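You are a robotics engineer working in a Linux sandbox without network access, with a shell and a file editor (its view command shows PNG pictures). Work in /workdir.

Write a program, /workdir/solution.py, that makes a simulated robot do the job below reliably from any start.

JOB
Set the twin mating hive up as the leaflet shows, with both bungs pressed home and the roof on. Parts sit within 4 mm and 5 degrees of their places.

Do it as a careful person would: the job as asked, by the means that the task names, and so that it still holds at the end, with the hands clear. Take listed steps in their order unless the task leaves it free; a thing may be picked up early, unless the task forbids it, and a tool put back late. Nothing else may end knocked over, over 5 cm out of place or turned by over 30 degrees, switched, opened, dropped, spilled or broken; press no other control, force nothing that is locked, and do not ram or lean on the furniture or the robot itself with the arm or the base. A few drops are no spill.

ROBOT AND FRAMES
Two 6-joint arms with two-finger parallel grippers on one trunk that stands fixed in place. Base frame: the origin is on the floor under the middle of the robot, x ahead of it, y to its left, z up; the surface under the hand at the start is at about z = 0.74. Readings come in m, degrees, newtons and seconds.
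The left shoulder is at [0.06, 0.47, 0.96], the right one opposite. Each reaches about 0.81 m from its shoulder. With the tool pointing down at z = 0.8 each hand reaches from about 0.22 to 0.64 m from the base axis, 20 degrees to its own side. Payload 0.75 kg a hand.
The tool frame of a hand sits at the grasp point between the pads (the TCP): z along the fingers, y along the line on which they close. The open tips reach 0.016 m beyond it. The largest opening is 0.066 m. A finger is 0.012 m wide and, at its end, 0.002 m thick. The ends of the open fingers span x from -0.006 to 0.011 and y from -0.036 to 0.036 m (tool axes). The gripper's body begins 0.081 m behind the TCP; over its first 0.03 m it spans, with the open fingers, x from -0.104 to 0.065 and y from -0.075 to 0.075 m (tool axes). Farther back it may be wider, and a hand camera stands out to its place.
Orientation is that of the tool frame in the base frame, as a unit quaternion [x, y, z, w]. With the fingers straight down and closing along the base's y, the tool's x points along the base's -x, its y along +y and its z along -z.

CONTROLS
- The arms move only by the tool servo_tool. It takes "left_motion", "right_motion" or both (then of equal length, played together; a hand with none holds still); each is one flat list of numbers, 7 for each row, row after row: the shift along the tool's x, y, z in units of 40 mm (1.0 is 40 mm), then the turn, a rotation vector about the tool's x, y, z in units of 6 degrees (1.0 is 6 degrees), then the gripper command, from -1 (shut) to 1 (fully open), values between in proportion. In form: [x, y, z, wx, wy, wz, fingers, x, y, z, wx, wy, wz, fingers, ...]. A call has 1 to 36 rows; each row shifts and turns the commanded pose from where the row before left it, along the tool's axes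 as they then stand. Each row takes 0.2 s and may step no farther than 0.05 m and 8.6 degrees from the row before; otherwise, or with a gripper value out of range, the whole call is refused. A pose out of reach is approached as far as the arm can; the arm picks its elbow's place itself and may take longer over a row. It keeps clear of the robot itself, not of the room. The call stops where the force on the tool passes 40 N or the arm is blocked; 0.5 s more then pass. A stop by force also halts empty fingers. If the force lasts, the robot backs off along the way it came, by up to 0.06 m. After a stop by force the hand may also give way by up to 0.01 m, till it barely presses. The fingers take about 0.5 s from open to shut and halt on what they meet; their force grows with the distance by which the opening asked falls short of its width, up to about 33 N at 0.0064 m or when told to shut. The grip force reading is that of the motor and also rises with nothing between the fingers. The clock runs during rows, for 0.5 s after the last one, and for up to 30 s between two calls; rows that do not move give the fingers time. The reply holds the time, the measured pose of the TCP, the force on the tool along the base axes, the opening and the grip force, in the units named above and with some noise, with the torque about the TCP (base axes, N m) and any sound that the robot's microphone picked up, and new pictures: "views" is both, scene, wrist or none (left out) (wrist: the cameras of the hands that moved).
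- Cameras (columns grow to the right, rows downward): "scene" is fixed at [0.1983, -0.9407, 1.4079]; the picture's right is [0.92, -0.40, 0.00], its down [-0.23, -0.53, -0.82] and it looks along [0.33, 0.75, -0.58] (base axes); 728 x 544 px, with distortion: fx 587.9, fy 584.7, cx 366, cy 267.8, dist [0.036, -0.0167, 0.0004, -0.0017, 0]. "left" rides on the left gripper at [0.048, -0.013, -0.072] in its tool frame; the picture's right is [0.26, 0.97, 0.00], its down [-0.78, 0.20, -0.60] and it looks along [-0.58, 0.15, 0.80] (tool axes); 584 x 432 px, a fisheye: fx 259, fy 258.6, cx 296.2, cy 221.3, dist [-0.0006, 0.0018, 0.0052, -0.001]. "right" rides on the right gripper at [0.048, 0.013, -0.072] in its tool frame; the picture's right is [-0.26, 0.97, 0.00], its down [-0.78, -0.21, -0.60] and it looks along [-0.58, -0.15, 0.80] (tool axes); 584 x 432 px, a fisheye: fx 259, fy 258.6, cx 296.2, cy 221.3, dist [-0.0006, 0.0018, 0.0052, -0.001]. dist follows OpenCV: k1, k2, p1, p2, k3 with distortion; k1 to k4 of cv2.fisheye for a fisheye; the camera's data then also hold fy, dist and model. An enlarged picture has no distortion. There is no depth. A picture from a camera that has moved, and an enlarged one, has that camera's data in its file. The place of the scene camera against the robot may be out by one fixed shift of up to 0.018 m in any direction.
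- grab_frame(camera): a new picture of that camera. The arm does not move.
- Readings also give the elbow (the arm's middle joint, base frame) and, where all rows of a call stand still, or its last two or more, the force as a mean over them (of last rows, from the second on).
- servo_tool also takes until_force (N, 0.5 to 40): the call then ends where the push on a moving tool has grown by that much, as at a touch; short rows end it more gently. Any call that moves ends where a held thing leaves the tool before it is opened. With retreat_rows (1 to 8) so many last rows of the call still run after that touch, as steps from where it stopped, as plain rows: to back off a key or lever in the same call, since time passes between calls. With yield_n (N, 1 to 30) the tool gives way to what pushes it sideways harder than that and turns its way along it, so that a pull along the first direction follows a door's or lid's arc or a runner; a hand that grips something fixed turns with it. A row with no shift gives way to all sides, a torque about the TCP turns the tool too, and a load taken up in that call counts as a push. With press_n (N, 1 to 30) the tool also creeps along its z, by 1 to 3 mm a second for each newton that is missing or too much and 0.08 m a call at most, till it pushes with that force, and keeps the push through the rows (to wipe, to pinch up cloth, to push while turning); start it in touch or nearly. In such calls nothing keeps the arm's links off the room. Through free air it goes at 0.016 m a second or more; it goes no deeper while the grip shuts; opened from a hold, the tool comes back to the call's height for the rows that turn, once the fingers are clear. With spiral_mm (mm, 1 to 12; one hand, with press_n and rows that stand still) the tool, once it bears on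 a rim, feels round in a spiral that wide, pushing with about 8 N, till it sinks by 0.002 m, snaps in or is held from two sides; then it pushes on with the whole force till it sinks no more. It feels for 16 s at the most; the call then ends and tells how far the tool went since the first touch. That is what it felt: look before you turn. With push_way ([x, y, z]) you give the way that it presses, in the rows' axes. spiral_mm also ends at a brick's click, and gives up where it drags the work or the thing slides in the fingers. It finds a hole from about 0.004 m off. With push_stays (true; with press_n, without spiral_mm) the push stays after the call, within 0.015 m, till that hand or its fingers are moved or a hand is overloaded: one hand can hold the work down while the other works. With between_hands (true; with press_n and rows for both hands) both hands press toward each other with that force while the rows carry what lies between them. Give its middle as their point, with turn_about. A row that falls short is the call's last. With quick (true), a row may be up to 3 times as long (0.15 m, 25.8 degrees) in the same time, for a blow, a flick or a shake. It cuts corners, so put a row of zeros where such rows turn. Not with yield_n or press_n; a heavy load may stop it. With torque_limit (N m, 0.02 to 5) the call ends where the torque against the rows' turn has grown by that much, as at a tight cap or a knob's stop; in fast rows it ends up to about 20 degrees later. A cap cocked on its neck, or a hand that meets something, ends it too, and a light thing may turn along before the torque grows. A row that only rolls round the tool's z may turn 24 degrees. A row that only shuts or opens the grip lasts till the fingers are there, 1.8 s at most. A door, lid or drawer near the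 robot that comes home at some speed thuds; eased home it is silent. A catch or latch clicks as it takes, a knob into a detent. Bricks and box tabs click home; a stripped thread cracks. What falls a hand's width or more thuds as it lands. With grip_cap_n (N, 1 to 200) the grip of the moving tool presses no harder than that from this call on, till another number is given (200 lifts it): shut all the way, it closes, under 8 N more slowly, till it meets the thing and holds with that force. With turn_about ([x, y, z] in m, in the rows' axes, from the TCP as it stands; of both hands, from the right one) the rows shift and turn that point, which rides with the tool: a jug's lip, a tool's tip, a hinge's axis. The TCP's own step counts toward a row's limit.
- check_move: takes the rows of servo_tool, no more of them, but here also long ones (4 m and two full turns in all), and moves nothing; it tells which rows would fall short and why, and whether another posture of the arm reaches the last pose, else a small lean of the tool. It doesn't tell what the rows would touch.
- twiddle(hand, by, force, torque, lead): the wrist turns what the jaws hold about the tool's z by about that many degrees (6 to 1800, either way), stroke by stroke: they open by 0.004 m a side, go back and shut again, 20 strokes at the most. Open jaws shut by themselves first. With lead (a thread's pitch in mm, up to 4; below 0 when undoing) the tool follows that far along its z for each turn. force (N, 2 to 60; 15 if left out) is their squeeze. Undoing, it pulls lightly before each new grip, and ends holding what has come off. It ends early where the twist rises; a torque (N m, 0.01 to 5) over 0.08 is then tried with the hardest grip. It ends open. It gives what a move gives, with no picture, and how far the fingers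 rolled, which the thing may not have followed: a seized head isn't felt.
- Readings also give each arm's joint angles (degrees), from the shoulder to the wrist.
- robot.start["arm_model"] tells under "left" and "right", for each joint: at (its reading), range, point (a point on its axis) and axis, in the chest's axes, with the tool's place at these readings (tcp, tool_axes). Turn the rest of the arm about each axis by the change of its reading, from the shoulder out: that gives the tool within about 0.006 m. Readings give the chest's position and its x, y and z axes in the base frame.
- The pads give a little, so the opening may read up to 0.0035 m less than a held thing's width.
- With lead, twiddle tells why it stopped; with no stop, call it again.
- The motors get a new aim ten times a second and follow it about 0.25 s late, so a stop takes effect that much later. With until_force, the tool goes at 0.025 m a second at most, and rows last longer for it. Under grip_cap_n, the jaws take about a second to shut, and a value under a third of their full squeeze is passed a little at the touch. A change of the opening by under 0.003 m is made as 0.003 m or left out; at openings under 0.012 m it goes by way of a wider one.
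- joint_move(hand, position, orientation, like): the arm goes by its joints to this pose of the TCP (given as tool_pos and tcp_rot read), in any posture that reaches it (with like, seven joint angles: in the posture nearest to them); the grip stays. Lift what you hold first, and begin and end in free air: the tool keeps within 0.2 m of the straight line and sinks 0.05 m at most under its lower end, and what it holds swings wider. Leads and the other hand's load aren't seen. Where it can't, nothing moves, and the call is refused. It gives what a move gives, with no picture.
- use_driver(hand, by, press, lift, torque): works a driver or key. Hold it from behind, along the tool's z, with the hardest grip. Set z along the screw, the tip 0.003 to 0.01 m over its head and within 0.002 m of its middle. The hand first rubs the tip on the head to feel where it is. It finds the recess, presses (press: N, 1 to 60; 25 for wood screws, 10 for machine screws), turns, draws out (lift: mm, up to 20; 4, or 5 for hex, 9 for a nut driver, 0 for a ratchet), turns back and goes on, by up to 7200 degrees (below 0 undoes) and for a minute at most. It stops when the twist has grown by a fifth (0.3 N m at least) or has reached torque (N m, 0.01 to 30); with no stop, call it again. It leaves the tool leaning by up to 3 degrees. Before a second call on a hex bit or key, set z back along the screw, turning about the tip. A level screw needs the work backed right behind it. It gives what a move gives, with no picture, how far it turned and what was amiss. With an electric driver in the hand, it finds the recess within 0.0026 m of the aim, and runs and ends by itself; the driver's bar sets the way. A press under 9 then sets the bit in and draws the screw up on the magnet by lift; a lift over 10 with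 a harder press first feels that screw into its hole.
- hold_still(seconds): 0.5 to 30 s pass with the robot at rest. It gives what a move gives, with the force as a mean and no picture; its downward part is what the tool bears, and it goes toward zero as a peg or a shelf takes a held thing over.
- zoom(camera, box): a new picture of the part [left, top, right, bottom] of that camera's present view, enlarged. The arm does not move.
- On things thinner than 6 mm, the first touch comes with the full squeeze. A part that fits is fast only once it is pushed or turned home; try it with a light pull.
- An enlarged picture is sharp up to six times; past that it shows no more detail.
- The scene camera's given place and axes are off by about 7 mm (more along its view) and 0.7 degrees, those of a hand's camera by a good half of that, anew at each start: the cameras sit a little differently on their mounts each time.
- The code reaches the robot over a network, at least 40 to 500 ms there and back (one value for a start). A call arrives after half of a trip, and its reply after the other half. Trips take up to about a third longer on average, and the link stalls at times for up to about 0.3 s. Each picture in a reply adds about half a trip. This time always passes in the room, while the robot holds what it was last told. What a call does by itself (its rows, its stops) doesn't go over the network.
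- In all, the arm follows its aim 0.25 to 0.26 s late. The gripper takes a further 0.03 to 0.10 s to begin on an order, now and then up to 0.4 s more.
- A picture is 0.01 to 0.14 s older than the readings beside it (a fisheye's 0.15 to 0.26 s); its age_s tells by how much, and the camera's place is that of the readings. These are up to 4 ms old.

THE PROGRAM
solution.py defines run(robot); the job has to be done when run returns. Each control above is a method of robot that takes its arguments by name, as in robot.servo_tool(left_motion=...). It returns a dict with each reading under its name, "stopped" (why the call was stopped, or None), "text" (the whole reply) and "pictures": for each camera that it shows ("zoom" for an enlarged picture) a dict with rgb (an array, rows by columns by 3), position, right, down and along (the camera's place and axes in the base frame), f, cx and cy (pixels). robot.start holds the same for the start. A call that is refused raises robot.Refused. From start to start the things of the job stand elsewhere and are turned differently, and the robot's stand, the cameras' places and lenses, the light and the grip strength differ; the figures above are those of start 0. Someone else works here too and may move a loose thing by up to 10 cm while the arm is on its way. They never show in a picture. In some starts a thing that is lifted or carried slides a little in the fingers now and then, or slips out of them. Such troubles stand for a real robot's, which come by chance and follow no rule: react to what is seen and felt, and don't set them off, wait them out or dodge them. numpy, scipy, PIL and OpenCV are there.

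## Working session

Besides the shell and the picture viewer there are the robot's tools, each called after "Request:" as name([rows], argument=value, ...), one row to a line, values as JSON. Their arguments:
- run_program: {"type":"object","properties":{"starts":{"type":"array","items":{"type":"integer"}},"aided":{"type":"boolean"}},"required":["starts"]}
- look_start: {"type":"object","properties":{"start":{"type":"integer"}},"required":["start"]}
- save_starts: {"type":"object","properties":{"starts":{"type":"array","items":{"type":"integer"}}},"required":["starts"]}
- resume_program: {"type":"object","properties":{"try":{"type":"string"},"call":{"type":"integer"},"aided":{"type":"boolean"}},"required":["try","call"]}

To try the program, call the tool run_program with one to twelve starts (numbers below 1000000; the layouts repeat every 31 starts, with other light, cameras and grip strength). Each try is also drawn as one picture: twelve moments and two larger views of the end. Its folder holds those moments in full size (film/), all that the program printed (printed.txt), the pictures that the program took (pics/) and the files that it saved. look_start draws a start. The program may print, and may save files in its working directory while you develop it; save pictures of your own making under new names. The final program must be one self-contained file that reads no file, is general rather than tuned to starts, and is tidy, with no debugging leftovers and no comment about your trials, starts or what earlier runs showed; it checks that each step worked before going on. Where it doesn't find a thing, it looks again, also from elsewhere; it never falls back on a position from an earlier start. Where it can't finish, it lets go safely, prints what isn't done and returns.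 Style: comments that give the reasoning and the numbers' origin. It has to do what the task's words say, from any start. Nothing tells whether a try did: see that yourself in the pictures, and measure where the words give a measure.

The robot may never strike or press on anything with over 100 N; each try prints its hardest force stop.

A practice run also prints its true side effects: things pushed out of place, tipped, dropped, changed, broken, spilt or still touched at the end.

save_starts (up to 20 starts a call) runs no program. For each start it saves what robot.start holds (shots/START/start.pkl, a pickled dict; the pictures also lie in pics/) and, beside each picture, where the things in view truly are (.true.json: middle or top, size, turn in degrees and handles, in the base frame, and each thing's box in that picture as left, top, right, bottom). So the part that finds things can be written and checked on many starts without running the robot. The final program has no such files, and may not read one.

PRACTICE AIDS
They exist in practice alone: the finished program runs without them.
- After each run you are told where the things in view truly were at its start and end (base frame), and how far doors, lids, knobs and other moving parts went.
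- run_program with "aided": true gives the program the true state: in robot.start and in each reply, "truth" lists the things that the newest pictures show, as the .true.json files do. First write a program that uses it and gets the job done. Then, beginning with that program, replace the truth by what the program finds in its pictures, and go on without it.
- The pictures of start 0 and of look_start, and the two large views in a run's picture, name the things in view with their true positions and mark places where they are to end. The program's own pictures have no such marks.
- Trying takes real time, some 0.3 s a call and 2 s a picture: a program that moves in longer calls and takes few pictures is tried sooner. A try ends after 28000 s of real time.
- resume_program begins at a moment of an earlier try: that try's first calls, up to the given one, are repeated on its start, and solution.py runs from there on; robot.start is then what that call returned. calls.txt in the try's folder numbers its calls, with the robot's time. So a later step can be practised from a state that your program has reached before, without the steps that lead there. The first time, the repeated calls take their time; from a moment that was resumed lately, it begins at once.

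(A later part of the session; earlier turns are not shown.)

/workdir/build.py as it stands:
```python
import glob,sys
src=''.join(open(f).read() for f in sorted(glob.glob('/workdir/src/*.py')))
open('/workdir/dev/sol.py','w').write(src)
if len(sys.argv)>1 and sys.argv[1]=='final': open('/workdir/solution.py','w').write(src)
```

```bash
cd /workdir && python build.py && echo '[{"drop":["feeder","frame"],"until":"slide","rows":7,"skip":["divider"]},{"drop":["slide","cover","bung","roof"],"skip":["divider","feeder","frame"],"rows":7}]' > dev/drop.json && cp dev/run_drop.py solution.py && cat src/80_handling.py
```

```text
# ---------------------------------------------------------------------------------------------
# Taking hold of things, putting them aside, and passing them from hand to hand.  Ways to do so
# are compared by a cost; an easy hold costs about 2.
# ---------------------------------------------------------------------------------------------

BACK_OFF = 0.05             # a hand comes and goes this far along its fingers
LINE_UP = 9 * MM            # the height of a hand is good to about 5 mm
SQUEEZE = 0.005             # the opening may read 3.5 mm less than a held thing's width, known to 1.5 mm
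REGRASP, IN_THE_WAY = 16, 25        # putting a thing down to take it anew; putting another aside first
NO_ROOM = 60                        # taking a thing for which the hand reaches no free spot

Plan = collections.namedtuple("Plan", "cost hand name grip tool width")


def leaning(rng, count):
    """Random attitudes of a hand that points down, leaning towards its camera or away from it."""
    return pose(turn(2, rng.uniform(-np.pi, np.pi, count)) @ turn(1, np.pi - rng.uniform(0, 62 * DEG, count))
                @ turn(2, rng.choice((0, np.pi), count) + rng.normal(size=count) * 12 * DEG))


class Handler(Seeker):
    def __init__(self, robot):
        super().__init__(robot)
        self.grips = {kind: Grips(kind, self.shapes[kind], self.robot_shapes) for kind in PINCHES}
        self.tried, self.keep_clear, self.misses = [], [], collections.Counter()

    # ---- rating holds ----

    def loose(self, *without):
        """The things that could be put aside."""
        return [name for name in self.around(*without) if kind_of(name) in RESTS and name not in self.seated]

    def reach_cost(self, hand, *tools, leeway=0.0):
        """The strain of passing through several stacks of tool poses, one after the other."""
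        angles = np.array([solve(stack, hand) for stack in tools])
        swing = abs(angles - angles[0]).max((0, -1))
        return strain(angles, leeway).max(0) + np.where(swing < 60 * DEG, (swing / (40 * DEG)) ** 2, np.inf)

    def rooms_for(self, tools, opening, names):
        """The hand's least clearances from the bench and from some things, on its way to these poses."""
        probes, solids = self.hand_probes(opening), self.solids(names)
        return np.min([clearances(tools @ shift(z=-back), probes, solids) for back in (0, 0.02, BACK_OFF)], axis=0)

    def opening_for(self, tool, width, names, leeways):
        """The fingers open as far as leaves equal room inside and outside of them."""
        openings = np.minimum(width + np.array(leeways) * MM, FULL_OPENING)
        return max(openings, key=lambda opening: min(self.rooms_for(tool, opening, names).min(), (opening - width) / 2))

    def rate(self, hand, tools, openings, lift, names, loose=(), leeway=0.0):
        """The cost of each tool pose among some things, and of the straight way up from there."""
        cost = self.reach_cost(hand, tools, shift(z=lift) @ tools, tools @ shift(z=-BACK_OFF), leeway=leeway)
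        openings = np.broadcast_to(openings, cost.shape)
        movable = np.array([[name in loose] for name in ("bench", *names, "mount")])
        for opening in np.unique(openings[np.isfinite(cost)]):
            some = np.flatnonzero(np.isfinite(cost) & (openings == opening))
            rooms = self.rooms_for(tools[some], opening, names)
            tight, barred = (np.maximum(6 * MM - rooms, 0) / (4 * MM)) ** 2, np.where(movable, IN_THE_WAY, np.inf)
            cost[some] += np.where(rooms > np.where(movable, MM, -2 * MM), tight, barred).sum(0)
        # The hand's camera sees most from above.
        return cost + 0.5 * (1 - tools[:, 2, 0]) + 0.7 * (1 + tools[:, 2, 2])

    def depth_in_rack(self, name):
        """How far the foot of a thing in the rack lies below the top of its rails; 0 for any other thing."""
        if "rack" not in self.things or self.apart(name, "rack") > -0.005:
            return 0
        return max(self.corners("rack")[:, 2].max() - self.corners(name)[:, 2].min(), 0)

    def room_past_rails(self, tools, probes):
        """The least clearance from the rack on the way straight up from each of some poses."""
        rises = pose(p=np.outer(np.arange(0, 0.11, 0.01), UP))
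        return clearances(rises[:, None] @ tools, probes, self.solids(["rack"]))[1].min(0)

    def lift_for(self, name):
        """How far a thing has to rise to be free of all round it."""
        lifts = np.array([0.025, 0.04, 0.06, 0.08, 0.1, 0.12])
        lifts = lifts[lifts >= min(self.depth_in_rack(name), lifts[-1])]
        probes = self.load_probes(name, np.eye(4))
        room = clearance(pose(p=np.outer(lifts, UP)) @ self.pose(name), probes, self.solids(self.around(name)))
        return lifts[np.argmax(room > min(0.012, room.max() - MM))]

    def plan_taking(self, name, values=None, loose=()):
        """The best way to take a thing; values tell for each hand what each hold costs from then on."""
        grips, M, lift, plans = self.grips[kind_of(name)], self.pose(name), self.lift_for(name), []
        for hand in HANDS:
            cost = grips.costs + (0 if values is None else values[hand])
            some = np.flatnonzero(np.isfinite(cost))
            openings = grips.widths[some] + 0.01
            cost[some] += self.rate(hand, M @ grips.tools[some], openings, lift, self.around(name), loose)
            if self.depth_in_rack(name):
                # The hand must neither reach under a rail nor shut on one.
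                some = np.flatnonzero(np.isfinite(cost))
                room = self.room_past_rails(M @ grips.tools[some], self.hand_probes(0))
                cost[some] += np.where(room > 4 * MM, (np.maximum(0.02 - room, 0) / (8 * MM)) ** 2, np.inf)
            # A hold that was used on this thing before has not done the job.
            for plan in self.tried:
                if (plan.hand, plan.name) == (hand, name):
                    distance, angle = gap(plan.tool, grips.tools)
                    cost += 3 * np.exp(-distance / 0.03 - angle / (30 * DEG))
            best = np.argmin(cost)
            plans.append(Plan(cost[best], hand, name, best, grips.tools[best], grips.widths[best]))
        return min(plans, key=lambda plan: plan.cost)

    def in_the_way(self, tool, opening, loose):
        """The loose things that a hand would touch on its way to a pose; that way is noted to be kept clear."""
        points = apply(np.array([tool, tool @ shift(z=-BACK_OFF)]), self.hand_probes(opening)[:, :3]).reshape(-1, 3)
        blockers = [name for name, room in zip(loose, self.rooms_for(tool, opening, loose)[1:]) if room <= MM]
        if blockers:
            self.keep_clear.append(footprint(points[points[:, 2] < points[:, 2].min() + 0.09]))
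        return blockers

    def pick_up(self, plan, pinned=()):
        """Takes a thing as planned, or else the first thing that has to be put aside for that."""
        if not np.isfinite(plan.cost):
            return self.draw_out(plan.name)
        pinned = (*pinned, plan.name)
        blockers = self.in_the_way(self.pose(plan.name) @ plan.tool, plan.width + 0.01, self.loose(*pinned))
        if blockers and plan.cost >= IN_THE_WAY:
            self.pick_up_any(blockers, pinned)
        else:
            self.take(plan)

    def pick_up_any(self, names, pinned=()):
        self.pick_up(min((self.plan_clearing(name, pinned) for name in names), key=lambda plan: plan.cost), pinned)

    # ---- one hand ----

    def inspect(self, hand, name, *more):
        """Looks through the hand's camera at a thing, and at others if they show."""
        seen = self.look(hand, [*more, name])
        if seen.get("hive") is False and self.look("scene", ["hive"], self.corners("hive"))["hive"]:
            seen["hive"] = None
        self.miss_none(seen)
        return seen

    def miss_none(self, seen):
        gone = [name for name in seen if seen[name] is False and name not in FIXTURES]
        for name in set(gone) & set(self.around()):
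            self.lose(name)
        if gone:
            raise Trouble(f"the {gone[0]} is not where it was")

    def neighbours(self, name):
        """What may have been moved into the way, or helps to tell where the hand is."""
        return [other for other in self.unseated() if other != name and self.apart(name, other) < 0.1]

    def reach_for(self, hand, name, tool, width):
        """Brings the open fingers round a thing, correcting by what the hand's camera shows."""
        def aim(back=0.0):
            return self.pose(name) @ tool @ shift(z=-back)

        def room():
            return self.rooms_for(aim(), self.arms[hand].opening, self.around(name)).min()

        self.set_opening(hand, self.opening_for(aim(), width, self.around(name), (26, 20, 15, 10)))
        self.travel(hand, aim(BACK_OFF))
        aim_before, room_before = aim(), room()
        self.inspect(hand, name, *self.neighbours(name))
        if gap(aim_before, aim())[0] > 0.02:
            raise Trouble(f"the {name} has moved")
        if room() < min(room_before, 0) - 4 * MM:
            raise Trouble(f"something has come too near the {name}")
        self.glide(hand, aim(0.02))
        self.inspect(hand, name)
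        self.settle(hand, aim(0.02), 2 * MM)
        self.glide(hand, aim(), CREEP)
        if np.linalg.norm(self.miss(hand, aim())[0]) < 0.012:
            self.settle(hand, aim(), 1.8 * MM, CREEP, tries=3, height=2 * MM)
        if np.linalg.norm(self.miss(hand, aim())[0]) > 6.5 * MM:
            raise Trouble(f"the {hand} hand does not get round the {name}")

    def grip(self, hand, name, grip):
        """Shuts the fingers on a thing; it then lies centred between them and flat against their pads."""
        arm, grips = self.arms[hand], self.grips[kind_of(name)]
        tool, width = grips.tools[grip], grips.widths[grip]
        self.set_opening(hand, 0)
        if not max(width - SQUEEZE, MM) < arm.opening < width + 3 * MM:
            raise Trouble(f"the {hand} hand missed the {name}")
        about = pose(p=PINCH)
        off = difference(about, inverse(self.pose(hand)) @ self.pose(name) @ tool @ about) * [1, 0, 1, 0, 1, 0]
        held = about @ motion(off) @ inverse(about) @ inverse(tool)
        own = adjoint(inverse(held) @ about)
        self.add(name, hand, held, own @ spread([1.5, 0.5, 1.5], [2, 2.5, 2]) @ own.T, self.nodes[name].shape)
        self.nodes[name].play = own @ spread([3, 0.3, 3], [1.5, 5, 1.5]) @ own.T
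        arm.load, arm.width, arm.attempts = name, width, 0

    def take(self, plan):
        hand = plan.hand
        self.tried.append(plan)
        self.rest(OTHER_HAND[hand])
        self.reach_for(hand, plan.name, plan.tool, plan.width)
        try:
            self.grip(hand, plan.name, plan.grip)
        except Trouble:
            # The thing is sought anew; if that does not help, it is being seen wrongly.
            self.misses[plan.name] += 1
            self.lose(plan.name, mistaken=self.misses[plan.name] % 2 == 0)
            raise
        self.lift_out(hand)
        self.check_load(hand)

    def under_rail(self, name, poses):
        """How far a thing in the rack reaches under a rail; the rails lie from 56 to 68 mm off the rack's middle."""
        across = abs(apply(inverse(self.pose("rack")) @ poses, self.nodes[name].shape.hull)[..., 0])
        return np.minimum(across.max(-1) - 56 * MM, 68 * MM - across.min(-1))

    def lift_out(self, hand):
        """Lifts a held thing free of all round it."""
        name, probes = self.arms[hand].load, self.surroundings(hand)[0]
        if self.depth_in_rack(name) > 0.05 and self.room_past_rails(self.pose(hand)[None], probes) < -2 * MM:
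            self.clear_rails(hand, name)
        self.nudge(hand, self.lift_for(name) * UP)

    def clear_rails(self, hand, name):
        """Shifts and turns a thing that fell into the rack from under the rails, as far as this hold allows."""
        self.nudge(hand, 0.012 * UP)
        self.check_load(hand)
        about, spreads = pose(p=self.middle(name)), (0.025, 0.025, 30 * DEG)
        moves = self.rng.normal(size=(5000, 3))
        x, y, yaw = np.multiply.outer(np.linspace(0.2, 1, 5), moves * spreads).transpose(2, 0, 1)
        ways = about @ standing(x, y, 0, yaw) @ inverse(about) @ self.pose(hand)
        costs = np.interp(self.under_rail(name, ways[-1] @ self.nodes[name].local) / MM, (-8, 0, 60), (0, 24, 54))
        costs += np.linalg.norm(moves, axis=1) + self.reach_cost(hand, ways[-1], shift(z=0.12) @ ways[-1])
        # Testing the way takes long, so the worse ends are only sampled.
        some = np.argsort(costs)[np.unique(np.geomspace(1, 2500, 900).astype(int))]
        rooms = np.minimum(clearance(ways[:, some], *self.surroundings(hand)).min(0),
                           self.room_past_rails(ways[-1, some], self.hand_probes(self.arms[hand].width)))
        best = some[np.argmin(costs[some] + (np.maximum(6 * MM - rooms, 0) / (1.5 * MM)) ** 2)]
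        self.settle(hand, ways[-1, best], 2 * MM, CREEP, apply(inverse(self.pose(hand)), self.middle(name)))
        self.check_load(hand)
        if self.under_rail(name, self.pose(name)) > 0:
            self.press(hand, 2, rows=10)
            self.let_go(hand)
            raise Trouble(f"the {name} is caught in the rack")

    def holds(self, hand):
        arm = self.arms[hand]
        return arm.opening > max(arm.width - SQUEEZE, MM)

    def check_load(self, hand):
        if not self.holds(hand):
            raise Trouble(f"the {self.arms[hand].load} slipped out of the {hand} hand")
        self.inspect(hand, self.arms[hand].load)

    def withdraw(self, hand, opening):
        """Opens the fingers and draws them back along themselves.  If they are caught, they go back and open wider."""
        for wider in (0, 0.008, 0.016):
            self.set_opening(hand, opening + wider)
            start = self.pose(hand)
            self.glide(hand, start @ shift(z=-0.02), CREEP)
            if self.arms[hand].force[2] > CAUGHT or self.miss(hand, start)[0][2] > 0.008:
                break
            self.glide(hand, start, afresh=True)
        else:
            raise Trouble(f"the {hand} hand does not come free")
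        self.glide(hand, self.pose(hand) @ shift(z=0.02 - BACK_OFF), afresh=True)
        self.anchor(hand)

    def let_go(self, hand, parent=None, leeways=(16, 12, 8, 5)):
        arm = self.arms[hand]
        name, arm.load = arm.load, None
        self.attach(name, parent)
        self.loosen(name, spread(1.5, 1.5))
        self.nodes[name].play = FREE_PLAY
        self.level(name)
        self.withdraw(hand, self.opening_for(self.pose(hand), arm.width, self.around(name), leeways))

    # ---- with a fingertip ----

    def touch_down(self, hand, name, tool):
        """Sets the shut fingers down on a thing, at a pose in its frame."""
        self.rest(OTHER_HAND[hand])
        self.set_opening(hand, 0)
        self.travel(hand, shift(z=0.025) @ self.pose(name) @ tool)
        self.inspect(hand, name)
        self.settle(hand, shift(z=LINE_UP) @ self.pose(name) @ tool, 2 * MM, point=FINGERTIP)
        self.glide(hand, self.pose(name) @ tool, CREEP, FINGERTIP)
        self.press(hand, 2, rows=10)

    def stroke_starts(self, name, ways):
        """For each way to draw a thing: a spot for a fingertip, on its top or behind it as a rake, and its cost."""
        rng, shape, M, eye = self.rng, self.nodes[name].shape, self.pose(name), self.middle(name) + UP
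        behind = (shape.radius + 0.03) * rng.uniform(size=(len(ways), 1)) ** 2 - 5 * MM
        aside = rng.normal(size=(len(ways), 1)) * shape.radius / 3
        rays = aside * np.cross(UP, ways) - behind * ways - UP
        nearness, faces = shape.cast(apply(inverse(M), eye), rays @ M[:3, :3])
        spots = eye + rays / np.where(nearness > 0, nearness, 1 / (eye[2] - TABLE_Z))[:, None]
        # The thing stays upright while the finger's push, with its friction, points well inside its foot.
        hull = apply(M, shape.hull)
        foot = footprint(hull[hull[:, 2] < hull[:, 2].min() + 3 * MM])
        aims = np.stack([spots, spots + (spots[:, 2:] - hull[:, 2].min()) * ways], 1)
        tipping = np.maximum(0.01 + ground_gap(foot, footprint(aims[:, :, None])).max(1), 0) / MM
        on_top = np.where(shape.normals[faces] @ M[2, :3] > 0.8, tipping + rng.uniform(0, 6), np.inf)
        # A rake has to come down behind the thing, and to meet it near its middle.
        outside = ground_gap(self.footprint(name), footprint(spots[:, None])) > 0
        raking = np.where(outside, (4 * aside[:, 0] / shape.radius) ** 2, np.inf)
        return spots, np.where(nearness > 0, on_top, raking)

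    def draw_out(self, name):
        """Draws a thing that no hand can take over the bench by a fingertip: nearer, and into the open."""
        others, plans = self.around(name), []
        pulls = np.multiply.outer((0.03, 0.05, 0.08), COMPASS).reshape(-1, 3)
        swept = np.maximum(self.footprint(name) + pulls @ COMPASS.T, self.footprint(name))
        rooms = np.min([self.bench_gap(swept)] + [ground_gap(swept, self.footprint(other)) for other in others], axis=0)
        brink = self.bench_gap(swept) < min(0.03, self.bench_gap(self.footprint(name)) - MM)
        for hand in HANDS:
            far = np.linalg.norm((self.middle(name) + pulls - shoulder(hand))[:, :2], axis=1)
            worth = np.clip(0.02 - rooms, 0, 0.04) / 0.005 + far / 0.01 + np.where(brink, np.inf, 0)
            ways = self.rng.choice(np.argsort(worth)[:len(pulls) // 4], 40000)
            spots, cost = self.stroke_starts(name, unit(pulls[ways]))
            tools = pose(p=spots + 7 * MM * UP) @ leaning(self.rng, len(spots)) @ pose(p=-FINGERTIP)
            cost += worth[ways] + self.rate(hand, tools, 0, 0.02, self.around(), [name])
            best = np.argsort(cost)[:1000]
            tools, some = tools[best], pulls[ways[best]]
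            cost = cost[best] + sum(self.rate(hand, pose(p=way) @ tools, 0, 0.02, others) for way in (some / 2, some))
            plans.append((cost.min(), hand, tools[np.argmin(cost)], some[np.argmin(cost)]))
        cost, hand, tool, pull = min(plans, key=lambda plan: plan[0])
        if not np.isfinite(cost):
            raise Trouble(f"no hand can get at the {name}")
        self.touch_down(hand, name, inverse(self.pose(name)) @ tool)
        self.press(hand, 2, sway=np.outer(np.linspace(0, 1, 20), pull))
        self.nudge(hand, 0.05 * UP)
        self.set_opening(hand, FULL_OPENING)
        self.lose(name)
        self.discover(hand)

    # ---- putting things down ----

    def bench_gap(self, prints):
        """How far footprints stay inside the bench's edges."""
        low, high = self.bench_span()
        return (np.r_[high, -low] - prints[..., ::len(COMPASS) // 4]).min(-1)

    def free_spots(self, name, count=9000):
        """Poses at which a thing can be left, and their costs."""
        kind, shape, rng = kind_of(name), self.nodes[name].shape, self.rng
        others, cells = self.around(name), BENCH_GRID[self.bench_seen]
        zones = np.array([self.footprint(other) for other in others] + [zone - 0.008 for zone in self.keep_clear])
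        room = ground_gap(footprint(cells[:, None])[:, None], zones).min(1)
        cells = cells[(room > np.sort(shape.high - shape.low)[1] / 2) & (from_shoulders(cells) < 0.68)]
        R = turn(2, rng.uniform(-np.pi, np.pi, count)) @ turn(0, rng.choice(RESTS.get(kind, (-90, 90)), count) * DEG)
        spots = np.zeros((0, 4, 4))
        if len(cells):
            spots = lying(shape, R, *(rng.choice(cells, count) - R @ shape.centre).T[:2])
        prints = footprint(apply(spots, shape.hull))
        gaps = np.min([self.bench_gap(prints) + 0.015] + [ground_gap(prints, zone) for zone in zones], axis=0)
        cells = np.rint((apply(spots, shape.samples)[..., :2] - BENCH_GRID[0, 0, :2]) / 0.01).astype(int)
        bare = self.bench_seen[tuple(np.clip(cells, 0, np.array(self.bench_seen.shape) - 1).T)].mean(0)
        good = (gaps > 0.012) & (bare > 0.7)
        spots, costs = spots[good], (np.maximum(0.05 - gaps[good], 0) / 0.016) ** 2
        # One cover also lies well on the battens of the other.
        for other in self.loose(name):
            if kind == kind_of(other) == "cover" and self.pose(other)[2, 3] < TABLE_Z + 3 * MM:
                stacked = self.pose(other) @ standing(0, 0, shape.high[2], np.arange(24) * 15 * DEG)
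                prints = footprint(apply(stacked, shape.hull))
                gaps = np.min([ground_gap(prints, zone) for zone in np.delete(zones, others.index(other), 0)], axis=0)
                stacked = stacked[gaps > 0.005]
                spots, costs = np.vstack([spots, stacked]), np.r_[costs, np.full(len(stacked), 5.0)]
        return spots, costs + np.linalg.norm(spots[:, :2, 3] - self.pose(name)[:2, 3], axis=1) / 0.2

    def plan_clearing(self, name, pinned=()):
        """The best way to take a thing that is only to be put aside."""
        grips, (spots, costs) = self.grips[kind_of(name)], self.free_spots(name)
        some = self.rng.permutation(len(spots))[:300]
        poses = spots[some, None] @ grips.tools
        return self.plan_taking(name, {hand: (strain(solve(poses, hand)) + costs[some, None]).min(0, initial=NO_ROOM)
                                       for hand in HANDS}, self.loose(name, *pinned))

    def choose_spot(self, hand, values):
        """The free spot within the hand's reach from which the thing is best taken again."""
        name = self.arms[hand].load
        grips, (spots, costs) = self.grips[kind_of(name)], self.free_spots(name)
        # A thing that was taken from a higher place may have to drop the last bit, as the hand meets the bench first.
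        held, opening = inverse(self.nodes[name].local), self.arms[hand].width + 0.01
        drops = np.clip(-clearance(spots @ held, self.hand_probes(opening), []), 0, 0.025)
        spots[:, 2, 3] += drops
        costs += drops / (3 * MM) + self.rate(hand, spots @ held, opening, 0.04, self.around())
        order = np.argsort(costs)[:min(400, np.isfinite(costs).sum())]
        spots, costs = spots[order], costs[order]
        if not len(spots):
            raise Trouble(f"there is no room to put the {name} down")
        # First by the arms' reach alone, then exactly for the best few.
        later = np.full(len(spots), 100.0)
        for tilt, taker in itertools.product(np.unique(spots[:, 2, 1].round(1)), HANDS):
            some = np.flatnonzero(spots[:, 2, 1].round(1) == tilt)
            value = grips.costs + (0 if values is None else values[taker])
            holds = np.flatnonzero(grips.off_bench(spots[some[0]]) & np.isfinite(value))
            holds = holds[np.argsort(value[holds] + self.rng.uniform(0, 4, len(holds)))[:120]]
            cost = strain(solve(spots[some, None] @ grips.tools[holds], taker)) + value[holds]
            later[some] = np.minimum(later[some], cost.min(1, initial=np.inf))

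        def total(index):
            with self.imagining({name: spots[index]}):
                return costs[index] + min(self.plan_taking(name, values).cost, 100)

        return spots[min(np.argsort(costs + later)[:5], key=total)]

    def put_down(self, hand, values=None):
        name = self.arms[hand].load
        spot = self.choose_spot(hand, values)

        def aim(height):
            return shift(z=height) @ spot @ inverse(self.nodes[name].local)

        self.rest(OTHER_HAND[hand])
        self.travel(hand, aim(0.04))
        self.inspect(hand, name, *self.neighbours(name))
        self.glide(hand, aim(0.012))
        self.settle(hand, aim(0.012), 4 * MM, tries=2)
        self.glide(hand, aim(0.002), CREEP)
        self.press(hand, 2)
        self.let_go(hand)
        self.inspect(hand, name)

    def put_down_blind(self, hand):
        """Puts down a thing of which it is not known how it lies in the fingers."""
        name = self.arms[hand].load
        tool = self.choose_spot(hand, None) @ inverse(self.nodes[name].local)
        self.travel(hand, shift(z=self.nodes[name].shape.radius) @ tool)
        self.press(hand, 2, rows=30)
        self.let_go(hand, leeways=(30,))
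        self.lose(name)

    # ---- two hands ----

    def meeting(self, giver, held, tool):
        """Where in the air a thing is best passed on, and the cost; held and tool are the two holds."""
        count, taker = 4000, OTHER_HAND[giver]
        places = self.rng.uniform((0.26, -0.16, 0.98), (0.42, 0.16, 1.08), (count, 3))
        given = pose(Rotation.random(count, self.rng).as_matrix(), places)
        M = given @ inverse(held)
        tools = {giver: given, taker: M @ tool}
        cost = sum(self.reach_cost(hand, stack, stack @ shift(z=-BACK_OFF)) + abs(solve(stack, hand)[:, 3:]).sum(1) / 6
                   for hand, stack in tools.items())
        # Each wrist stays on its own side and over the thing, and the thing hangs as upright as it can.
        left, right = (apply(tools[hand], -HAND_LENGTH * UP) for hand in HANDS)
        apart = (left[:, 1] - right[:, 1] > 0.24) & (np.minimum(left, right)[:, 2] > 0.98)
        cost += 1 - M[:, 2, 2] + np.where(apart, 0, np.inf)
        return M[np.argmin(cost)], cost.min()

    def passing_costs(self, giver, values):
        """The cost of handing a thing over, for each hold of the taker's."""
        arm = self.arms[giver]
        grips, held = self.grips[kind_of(arm.load)], inverse(self.nodes[arm.load].local)
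        (room,) = grips.beside(held[None], np.array([arm.width]))
        return values[OTHER_HAND[giver]] + grips.costs + passing_cost(room)

    def pass_on(self, giver, costs):
        taker, arm = OTHER_HAND[giver], self.arms[giver]
        name = arm.load
        grips, held = self.grips[kind_of(name)], inverse(self.nodes[name].local)
        plans = [(*self.meeting(giver, held, grips.tools[grip]), grip) for grip in np.argsort(costs)[:25]]
        M, cost, grip = min(plans, key=lambda plan: plan[1] + costs[plan[2]])
        if not np.isfinite(cost + costs[grip]):
            raise Trouble(f"the {name} cannot be handed over")
        self.rest(taker)
        self.travel(giver, M @ held)
        self.check_load(giver)
        self.reach_for(taker, name, grips.tools[grip], grips.widths[grip])
        self.grip(taker, name, grip)
        arm.load = None
        self.withdraw(giver, arm.width + 0.016)
        self.check_load(taker)
        self.rest(giver)
```

```bash
cd /workdir && cat src/85_fitting.py && grep -n "SEATS" src/*.py | cut -c1-160
```

```text
# ---------------------------------------------------------------------------------------------
# Setting the parts into the hive.
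# ---------------------------------------------------------------------------------------------

# Each part has a narrows on its way down: the height over its seat at which it would first touch,
# the height by which it is through, the level of the edge that has to enter, and how exactly that
# is lined up (mm).
NARROWS = {"divider": (105, 92, 0, 0.8), "feeder": (13, 8, 73, 1), "frame": (13, 8, 83, 1), "slide": (32, 3, 0, 0.8),
           "cover": (4.5, 2, 0, 1), "bung": (6, 3.2, 0, 0.8), "roof": (17, 3, 0, 1.2)}
SETTING_ROOM = 0.009    # plans leave room for the fingers to open this much, about twice what they need
PRESSES = 3             # how often a bung is pressed without a snap


def sweep(offset, radius):
    """Shifts that lead to a place and twice round it."""
    angles = np.linspace(0, 4 * np.pi, 17)[1:, None] if radius else np.zeros((3, 1))
    circle = np.c_[np.cos(angles), np.sin(angles), 0 * angles] * radius * np.minimum(angles / np.pi, 1)
    return np.vstack([np.outer([1 / 3, 2 / 3, 1], offset), offset + circle, offset])


def blindness(kind, tools):
    """The cost of a poor view: a slide hides its runners from a camera that is less than 30 mm in front of it."""
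    lack = np.maximum(apply(tools, HAND_CAMERA)[..., 1] + 0.03, 0)
    return np.minimum((lack / 0.012) ** 2, 10) * (kind == "slide")


class Fitter(Handler):
    def __init__(self, robot):
        super().__init__(robot)
        self.regrasps, self.presses, self.snapped = collections.Counter(), collections.Counter(), set()

    # ---- choosing ----

    def setting_costs(self, hand, kind, tools, openings, names, loose=(), leeway=0.0):
        """For each hold the cost of its best free seat, and that seat."""
        # Any turn of a bung is as good as another: its holds cover them all, a single hold needs them all.
        turns = likenesses(kind)[:1 if kind == "bung" and len(tools) > 1 else None]
        seats = [Seat(base, local @ turned) for base, local in self.free_seats(kind) for turned in turns]
        places = [shift(z=DROP[kind]) @ self.seat_pose(seat) for seat in seats]
        costs = np.array([self.rate(hand, M @ tools, openings, HOVER[kind], names, loose, leeway) for M in places])
        return costs.min(0) + blindness(kind, tools), [seats[index] for index in costs.argmin(0)]

    def values(self, kind, loose=()):
        """For each hand and hold: what it still costs to get a part into a seat; and the best such setting."""
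        grips, values, settings = self.grips[kind], {}, []
        names = [name for name in self.around() if kind_of(name) != kind or name in self.seated]
        tools, openings = grips.tools[grips.fit], grips.widths[grips.fit] + SETTING_ROOM
        for hand in HANDS:
            values[hand] = np.full(len(grips.tools), np.inf)
            costs, seats = self.setting_costs(hand, kind, tools, openings, names, loose)
            values[hand][grips.fit], best = costs, np.argmin(costs)
            settings.append((costs[best], self.seat_pose(seats[best]) @ tools[best], openings[best]))
        if kind == "bung":
            values = {hand: np.resize(value.reshape(len(likenesses(kind)), -1).min(0), len(value))
                      for hand, value in values.items()}
        # It may be handed over up to twice.
        for _ in range(2):
            passed = {hand: (grips.passing_costs + values[OTHER_HAND[hand]] + grips.costs).min(1) for hand in HANDS}
            values = {hand: np.minimum(values[hand], passed[hand]) for hand in HANDS}
        return values, min(settings, key=lambda setting: setting[0])

    def regrasp_costs(self, name, tools, values):
        """What it costs to go on from some holds by putting a part down on the bench first."""
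        grips, costs = self.grips[kind_of(name)], np.full(len(tools), np.inf)
        for tilt in RESTS.get(kind_of(name), ()):
            M = lying(self.nodes[name].shape, turn(0, tilt * DEG))
            onward = min((value + grips.costs)[grips.off_bench(M)].min() for value in values.values())
            costs = np.minimum(costs, onward + np.maximum(-clearance(M @ tools, grips.probes, []), 0) / (3 * MM))
        # The bench may have no spot that helps, so this way is trusted less each time.
        return costs + REGRASP + 6 * self.regrasps[name]

    def fetch(self, kind):
        """Takes a part of a kind, or something that is in its way; False if no hand can reach its seats."""
        values, (cost, *_) = self.values(kind)
        if not np.isfinite(cost):
            cost, tool, opening = self.values(kind, self.loose())[1]
            blockers = self.in_the_way(tool, opening, self.loose())
            if not np.isfinite(cost) or not blockers:
                return False
            self.pick_up_any(blockers)
            return True
        names, plans = [name for name in self.unseated() if kind_of(name) == kind], []
        # One that lies amiss in the hive comes first.
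        amiss = [name for name in names if self.in_hive(name)]
        for name in amiss or names:
            regrasps = self.regrasp_costs(name, self.grips[kind].tools, values)
            onward = {hand: np.minimum(values[hand], regrasps) for hand in HANDS}
            plans.append(self.plan_taking(name, onward, self.loose(name)))
        self.pick_up(min(plans, key=lambda plan: plan.cost))
        return True

    def deliver(self, hand):
        """Sets a held part in its seat, or else brings it into a better hold."""
        arm = self.arms[hand]
        kind, held = kind_of(arm.load), inverse(self.nodes[arm.load].local)
        # A hold never comes out quite as planned, so it is judged more mildly than plans are.
        (cost,), (seat,) = self.setting_costs(hand, kind, held[None], arm.width + 3 * MM, self.around(), leeway=3 * DEG)
        cost += 9 * arm.attempts
        if cost > 8:
            values = self.values(kind)[0]
            passing, (regrasp,) = self.passing_costs(hand, values), self.regrasp_costs(arm.load, held[None], values)
            if passing.min() < min(cost - 3, regrasp):
                return self.pass_on(hand, passing)
            if regrasp < cost or not np.isfinite(cost):
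                self.regrasps[arm.load] += 1
                return self.put_down(hand, values)
        arm.attempts += 1
        self.set_in(hand, arm.load, seat)

    # ---- setting ----

    def off_seat(self, name, seat, M=None):
        """How far a part's middle lies off a seat, and its turn; a bung may be turned any way about its axis."""
        M, centre = inverse(self.pose(seat.base)) @ (self.pose(name) if M is None else M), self.nodes[name].shape.centre
        turned = Rotation.from_matrix(M[:3, :3] @ seat.local[:3, :3].T).as_rotvec()
        return apply(M, centre) - apply(seat.local, centre), turned * [1, 1, kind_of(name) != "bung"]

    def watch(self, hand, name, seat, scene=False):
        """Looks at a held part and its seat together; through the scene camera too where the part hides its seat."""
        bases = sorted({"hive", seat.base}, reverse=True)
        if not self.inspect(hand, name, *bases)["hive"]:
            self.miss_none({"hive": self.look("scene", [*bases, name], self.corners(name, "hive"))["hive"]})
        elif scene:
            self.look("scene", [*bases, name], self.corners(name))
        if np.linalg.norm(self.off_seat(name, seat)[1]) > 13 * DEG:
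            raise Trouble(f"the {name} has turned in the fingers")

    def aim(self, name, seat, height):
        M = shift(z=height) @ self.seat_pose(seat)
        if kind_of(name) == "slide":
            # A slide is lined up a little off the wall.  It then leans its lower edge on the wall,
            # which leads it into the 4 mm slot, and it comes upright as it goes in.
            lean = np.interp(height / MM, (12, 28), (0, 5))
            nearer = np.interp(height / MM, (12, 28, 36, 41), (0, 2, 2, -2.5))
            M = M @ pose(turn(0, lean * DEG), nearer * MM * Y_AXIS)
        return M @ inverse(self.nodes[name].local)

    def line_up(self, hand, name, seat, height, point, within):
        """Moves and looks in turn until a look finds nothing more to correct."""
        for attempt in range(4):
            self.settle(hand, self.aim(name, seat, height), within, point=point)
            self.watch(hand, name, seat, scene=not attempt)
            if self.settle(hand, self.aim(name, seat, height), 1.4 * within, point=point, tries=0, height=7 * MM):
                return

    def lower(self, hand, name, seat, touch, through, point):
        """Lowers a part through a narrows in short steps; if it catches, pushes lightly and sways it into place."""
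        def height():
            return self.miss(hand, self.aim(name, seat, 0), point)[0][2]

        self.glide(hand, self.aim(name, seat, min(touch + 4 * MM, height() - 2 * MM)), CREEP, point)
        self.glide(hand, self.aim(name, seat, max(touch - 4 * MM, 0)), CREEP, point)
        self.anchor(hand)
        stalls = 0
        for _ in range(10):
            before = height()
            if before < through or stalls == 3:
                break
            if before < touch - 2.5 * MM and not stalls:
                lower = max(through - 3.5 * MM, before - 9 * MM)
                self.glide(hand, self.aim(name, seat, lower), CREEP, point, afresh=True)
            else:
                # Under the push the hand follows sideways by only about three quarters.
                off = self.miss(hand, self.aim(name, seat, before), point)[0] * [1, 1, 0]
                self.press(hand, 2, sway=sweep(-1.3 * off, (0, 2, 3.5)[stalls] * MM))
            stalls = 0 if height() < before - 1.2 * MM else stalls + 1
        return height() < through

    def set_in(self, hand, name, seat):
        kind, self.heard = kind_of(name), ""
        self.rest(OTHER_HAND[hand])
        self.travel(hand, self.aim(name, seat, HOVER[kind]))
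        self.watch(hand, name, seat)
        touch, through, level, within = np.array(NARROWS[kind]) * MM
        if DROP[kind]:
            # Up to its lugs a hanging part has 8 mm of room all round.
            self.settle(hand, self.aim(name, seat, HOVER[kind]), 3 * MM, height=0.015)
        for _ in range(3):
            point = apply(self.nodes[name].local, level * UP)
            self.line_up(hand, name, seat, touch + LINE_UP, point, within)
            sunk = self.lower(hand, name, seat, touch, through, point)
            # The hand also sinks where the part turns between the fingers instead of going in.
            self.watch(hand, name, seat, scene=True)
            off, turned = self.off_seat(name, seat)
            highest = off[2] + 0.6 * np.linalg.norm(turned[:2]) * self.nodes[name].shape.radius
            # A slide can also go down in front of its runners, which stand out by 6.5 mm.
            beside = kind == "slide" and np.linalg.norm(off[:2]) > 3.3 * MM
            if highest < through + (3 if sunk else 1) * MM and not beside:
                break
        else:
            raise Trouble(f"the {name} does not go in")
        if kind == "divider":
            for height in (0.06, 0.03, 0.008):
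                self.glide(hand, self.aim(name, seat, height), CREEP, afresh=True)
            self.press(hand, 4, rows=8)
        # Beside a hanging part that has sunk right home, a finger could wedge as it opens.
        for _ in range(3):
            short = DROP[kind] - self.off_seat(name, seat)[0][2]
            if DROP[kind] and short > DROP[kind] / 2:
                self.glide(hand, shift(z=short) @ self.pose(hand), CREEP)
        self.presses[name] = 0
        self.snapped.discard(name)
        self.assume_seated(name, seat)
        self.let_go(hand, seat.base)
        self.note_snap(name)

    def note_snap(self, name):
        if "snap" in self.heard:
            self.snapped.add(name)

    def press_home(self, name):
        """Pushes on the middle of a bung with shut fingers, as upright as either arm can hold them."""
        tools = leaning(self.rng, 3000) @ pose(p=-FINGERTIP)
        tools[:, :3, 3] += apply(self.pose(name), self.nodes[name].shape.high * UP)
        costs = {hand: self.rate(hand, tools, 0, 0.03, self.around(name)) + 25 * (1 + tools[:, 2, 2])
                 + 0.3 * gap(self.pose(hand), tools)[1] for hand in HANDS}
        hand, self.heard = min(HANDS, key=lambda hand: costs[hand].min()), ""
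        if np.isinf(costs[hand].min()):
            raise Trouble(f"no hand can press the {name}")
        self.touch_down(hand, name, inverse(self.pose(name)) @ tools[np.argmin(costs[hand])])
        self.presses[name] += 1
        self.unchecked.append(name)
        try:
            self.bear_down(hand, 30)        # the firmest push that such a fit may need
        finally:
            self.note_snap(name)
        self.nudge(hand, 0.03 * UP)
        self.set_opening(hand, 0.05)

    # ---- checking ----

    def fits(self, name, seat, M=None):
        """The job allows 4 mm and 5 degrees; the rest is left for the error of seeing."""
        off, turned = self.off_seat(name, seat, M)
        return np.linalg.norm(off) < 3.6 * MM and abs(off[2]) < 3 * MM and np.linalg.norm(turned) < 4 * DEG

    def vote(self, picture, name, seat):
        """1 if a picture shows a part in its seat, -1 if it shows it elsewhere or not at all, 0 if it cannot tell."""
        self.add(name, seat.base, seat.local, SEATED_PLAY, self.nodes[name].shape)
        there = self.match(picture, name)
        if there.count < 25:
            return 0
        # What hangs in the hive does not roll; only its shaded sides would seem to say so.
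        play = spread(3, [0.3, 3, 3]) if kind_of(name) in ("divider", "feeder", "frame") else FREE_PLAY
        other = max((self.match(picture, name, scale * play) for scale in (1, 4)),
                    key=lambda match: match.score if match.count > 0.6 * there.count else -np.inf)
        # A freer fit always scores a little better, so it counts only if the seat leaves edges unexplained.
        better = there.support < 0.85 and other.count > 0.6 * there.count and other.score > there.score + 0.4
        best = other if better else there
        if best.support < SURE:
            return -int(there.count > 60)
        return (1 if best.support > 0.6 else 0) if self.fits(name, seat, best.view @ best.seen) else -1

    def check_seat(self, name):
        """Looks whether a part sits right; where the first pictures do not agree that it does, a close view decides."""
        seat, left, pictures, votes = self.seated[name], self.nodes[name].local, [], []

        def consult(camera):
            pictures.append(self.shoot(camera, self.corners(name) if camera == "scene" else None))
            self.track(pictures[-1], "hive")
            if seat.base != "hive":
                self.track(pictures[-1], seat.base)
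            votes.append(self.vote(pictures[-1], name, seat))

        for camera in (*(hand for hand in HANDS if not self.at_rest(hand)), "scene"):
            consult(camera)
        if min(votes) < 0 or not any(votes):
            self.miss_none(self.look("scene", ["hive"], self.corners("hive")))
            hand = self.close_up(name)
            if hand:
                consult(hand)
                votes[-1] *= 1.5
        good = sum(votes) + 2 * (name in self.snapped) >= 0
        self.add(name, seat.base, *((seat.local, SEATED_PLAY) if good else (left, FREE_PLAY)), self.nodes[name].shape)
        self.nodes[name].play = SEATED_PLAY if good else FREE_PLAY
        seen = [self.track(picture, name) for picture, vote in zip(pictures, votes) if vote > 0 or not good]
        self.unseat(name)
        if good:
            self.seated[name] = seat
        else:
            self.miss_none({name: any(seen)})
            raise Trouble(f"the {name} does not sit right")

    def audit(self, kinds):
        """Looks again at parts that were set before; any that seems amiss is then checked."""
        picture = self.shoot("scene", self.corners("hive"))
        self.miss_none({"hive": self.track(picture, "hive")})
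        self.unchecked += [name for name, seat in self.seated.items() if kind_of(name) in kinds
                           and (self.track(picture, name) is False or not self.fits(name, seat))]
src/35_grips.py:110:SEATS = {
src/64_looking.py:39:        return sum(kind_of(name) == kind for name in self.seated) == len(SEATS[kind])
src/64_looking.py:42:        seats = [Seat("hive", M) for M in SEATS.get(kind, ())]
src/64_looking.py:98:        if kind_of(name) in SEATS:
src/88_siting.py:37:        for kind, seats in SEATS.items():
src/88_siting.py:117:        entrances = footprint(apply(sites[ends], np.array(SEATS["slide"])[:, :3, 3]))
src/90_job.py:21:        return next((kind for kind in SEATS if self.free_seats(kind)), None)
src/90_job.py:133:        left = [kind for kind in SEATS if not builder.all_seated(kind)]
```

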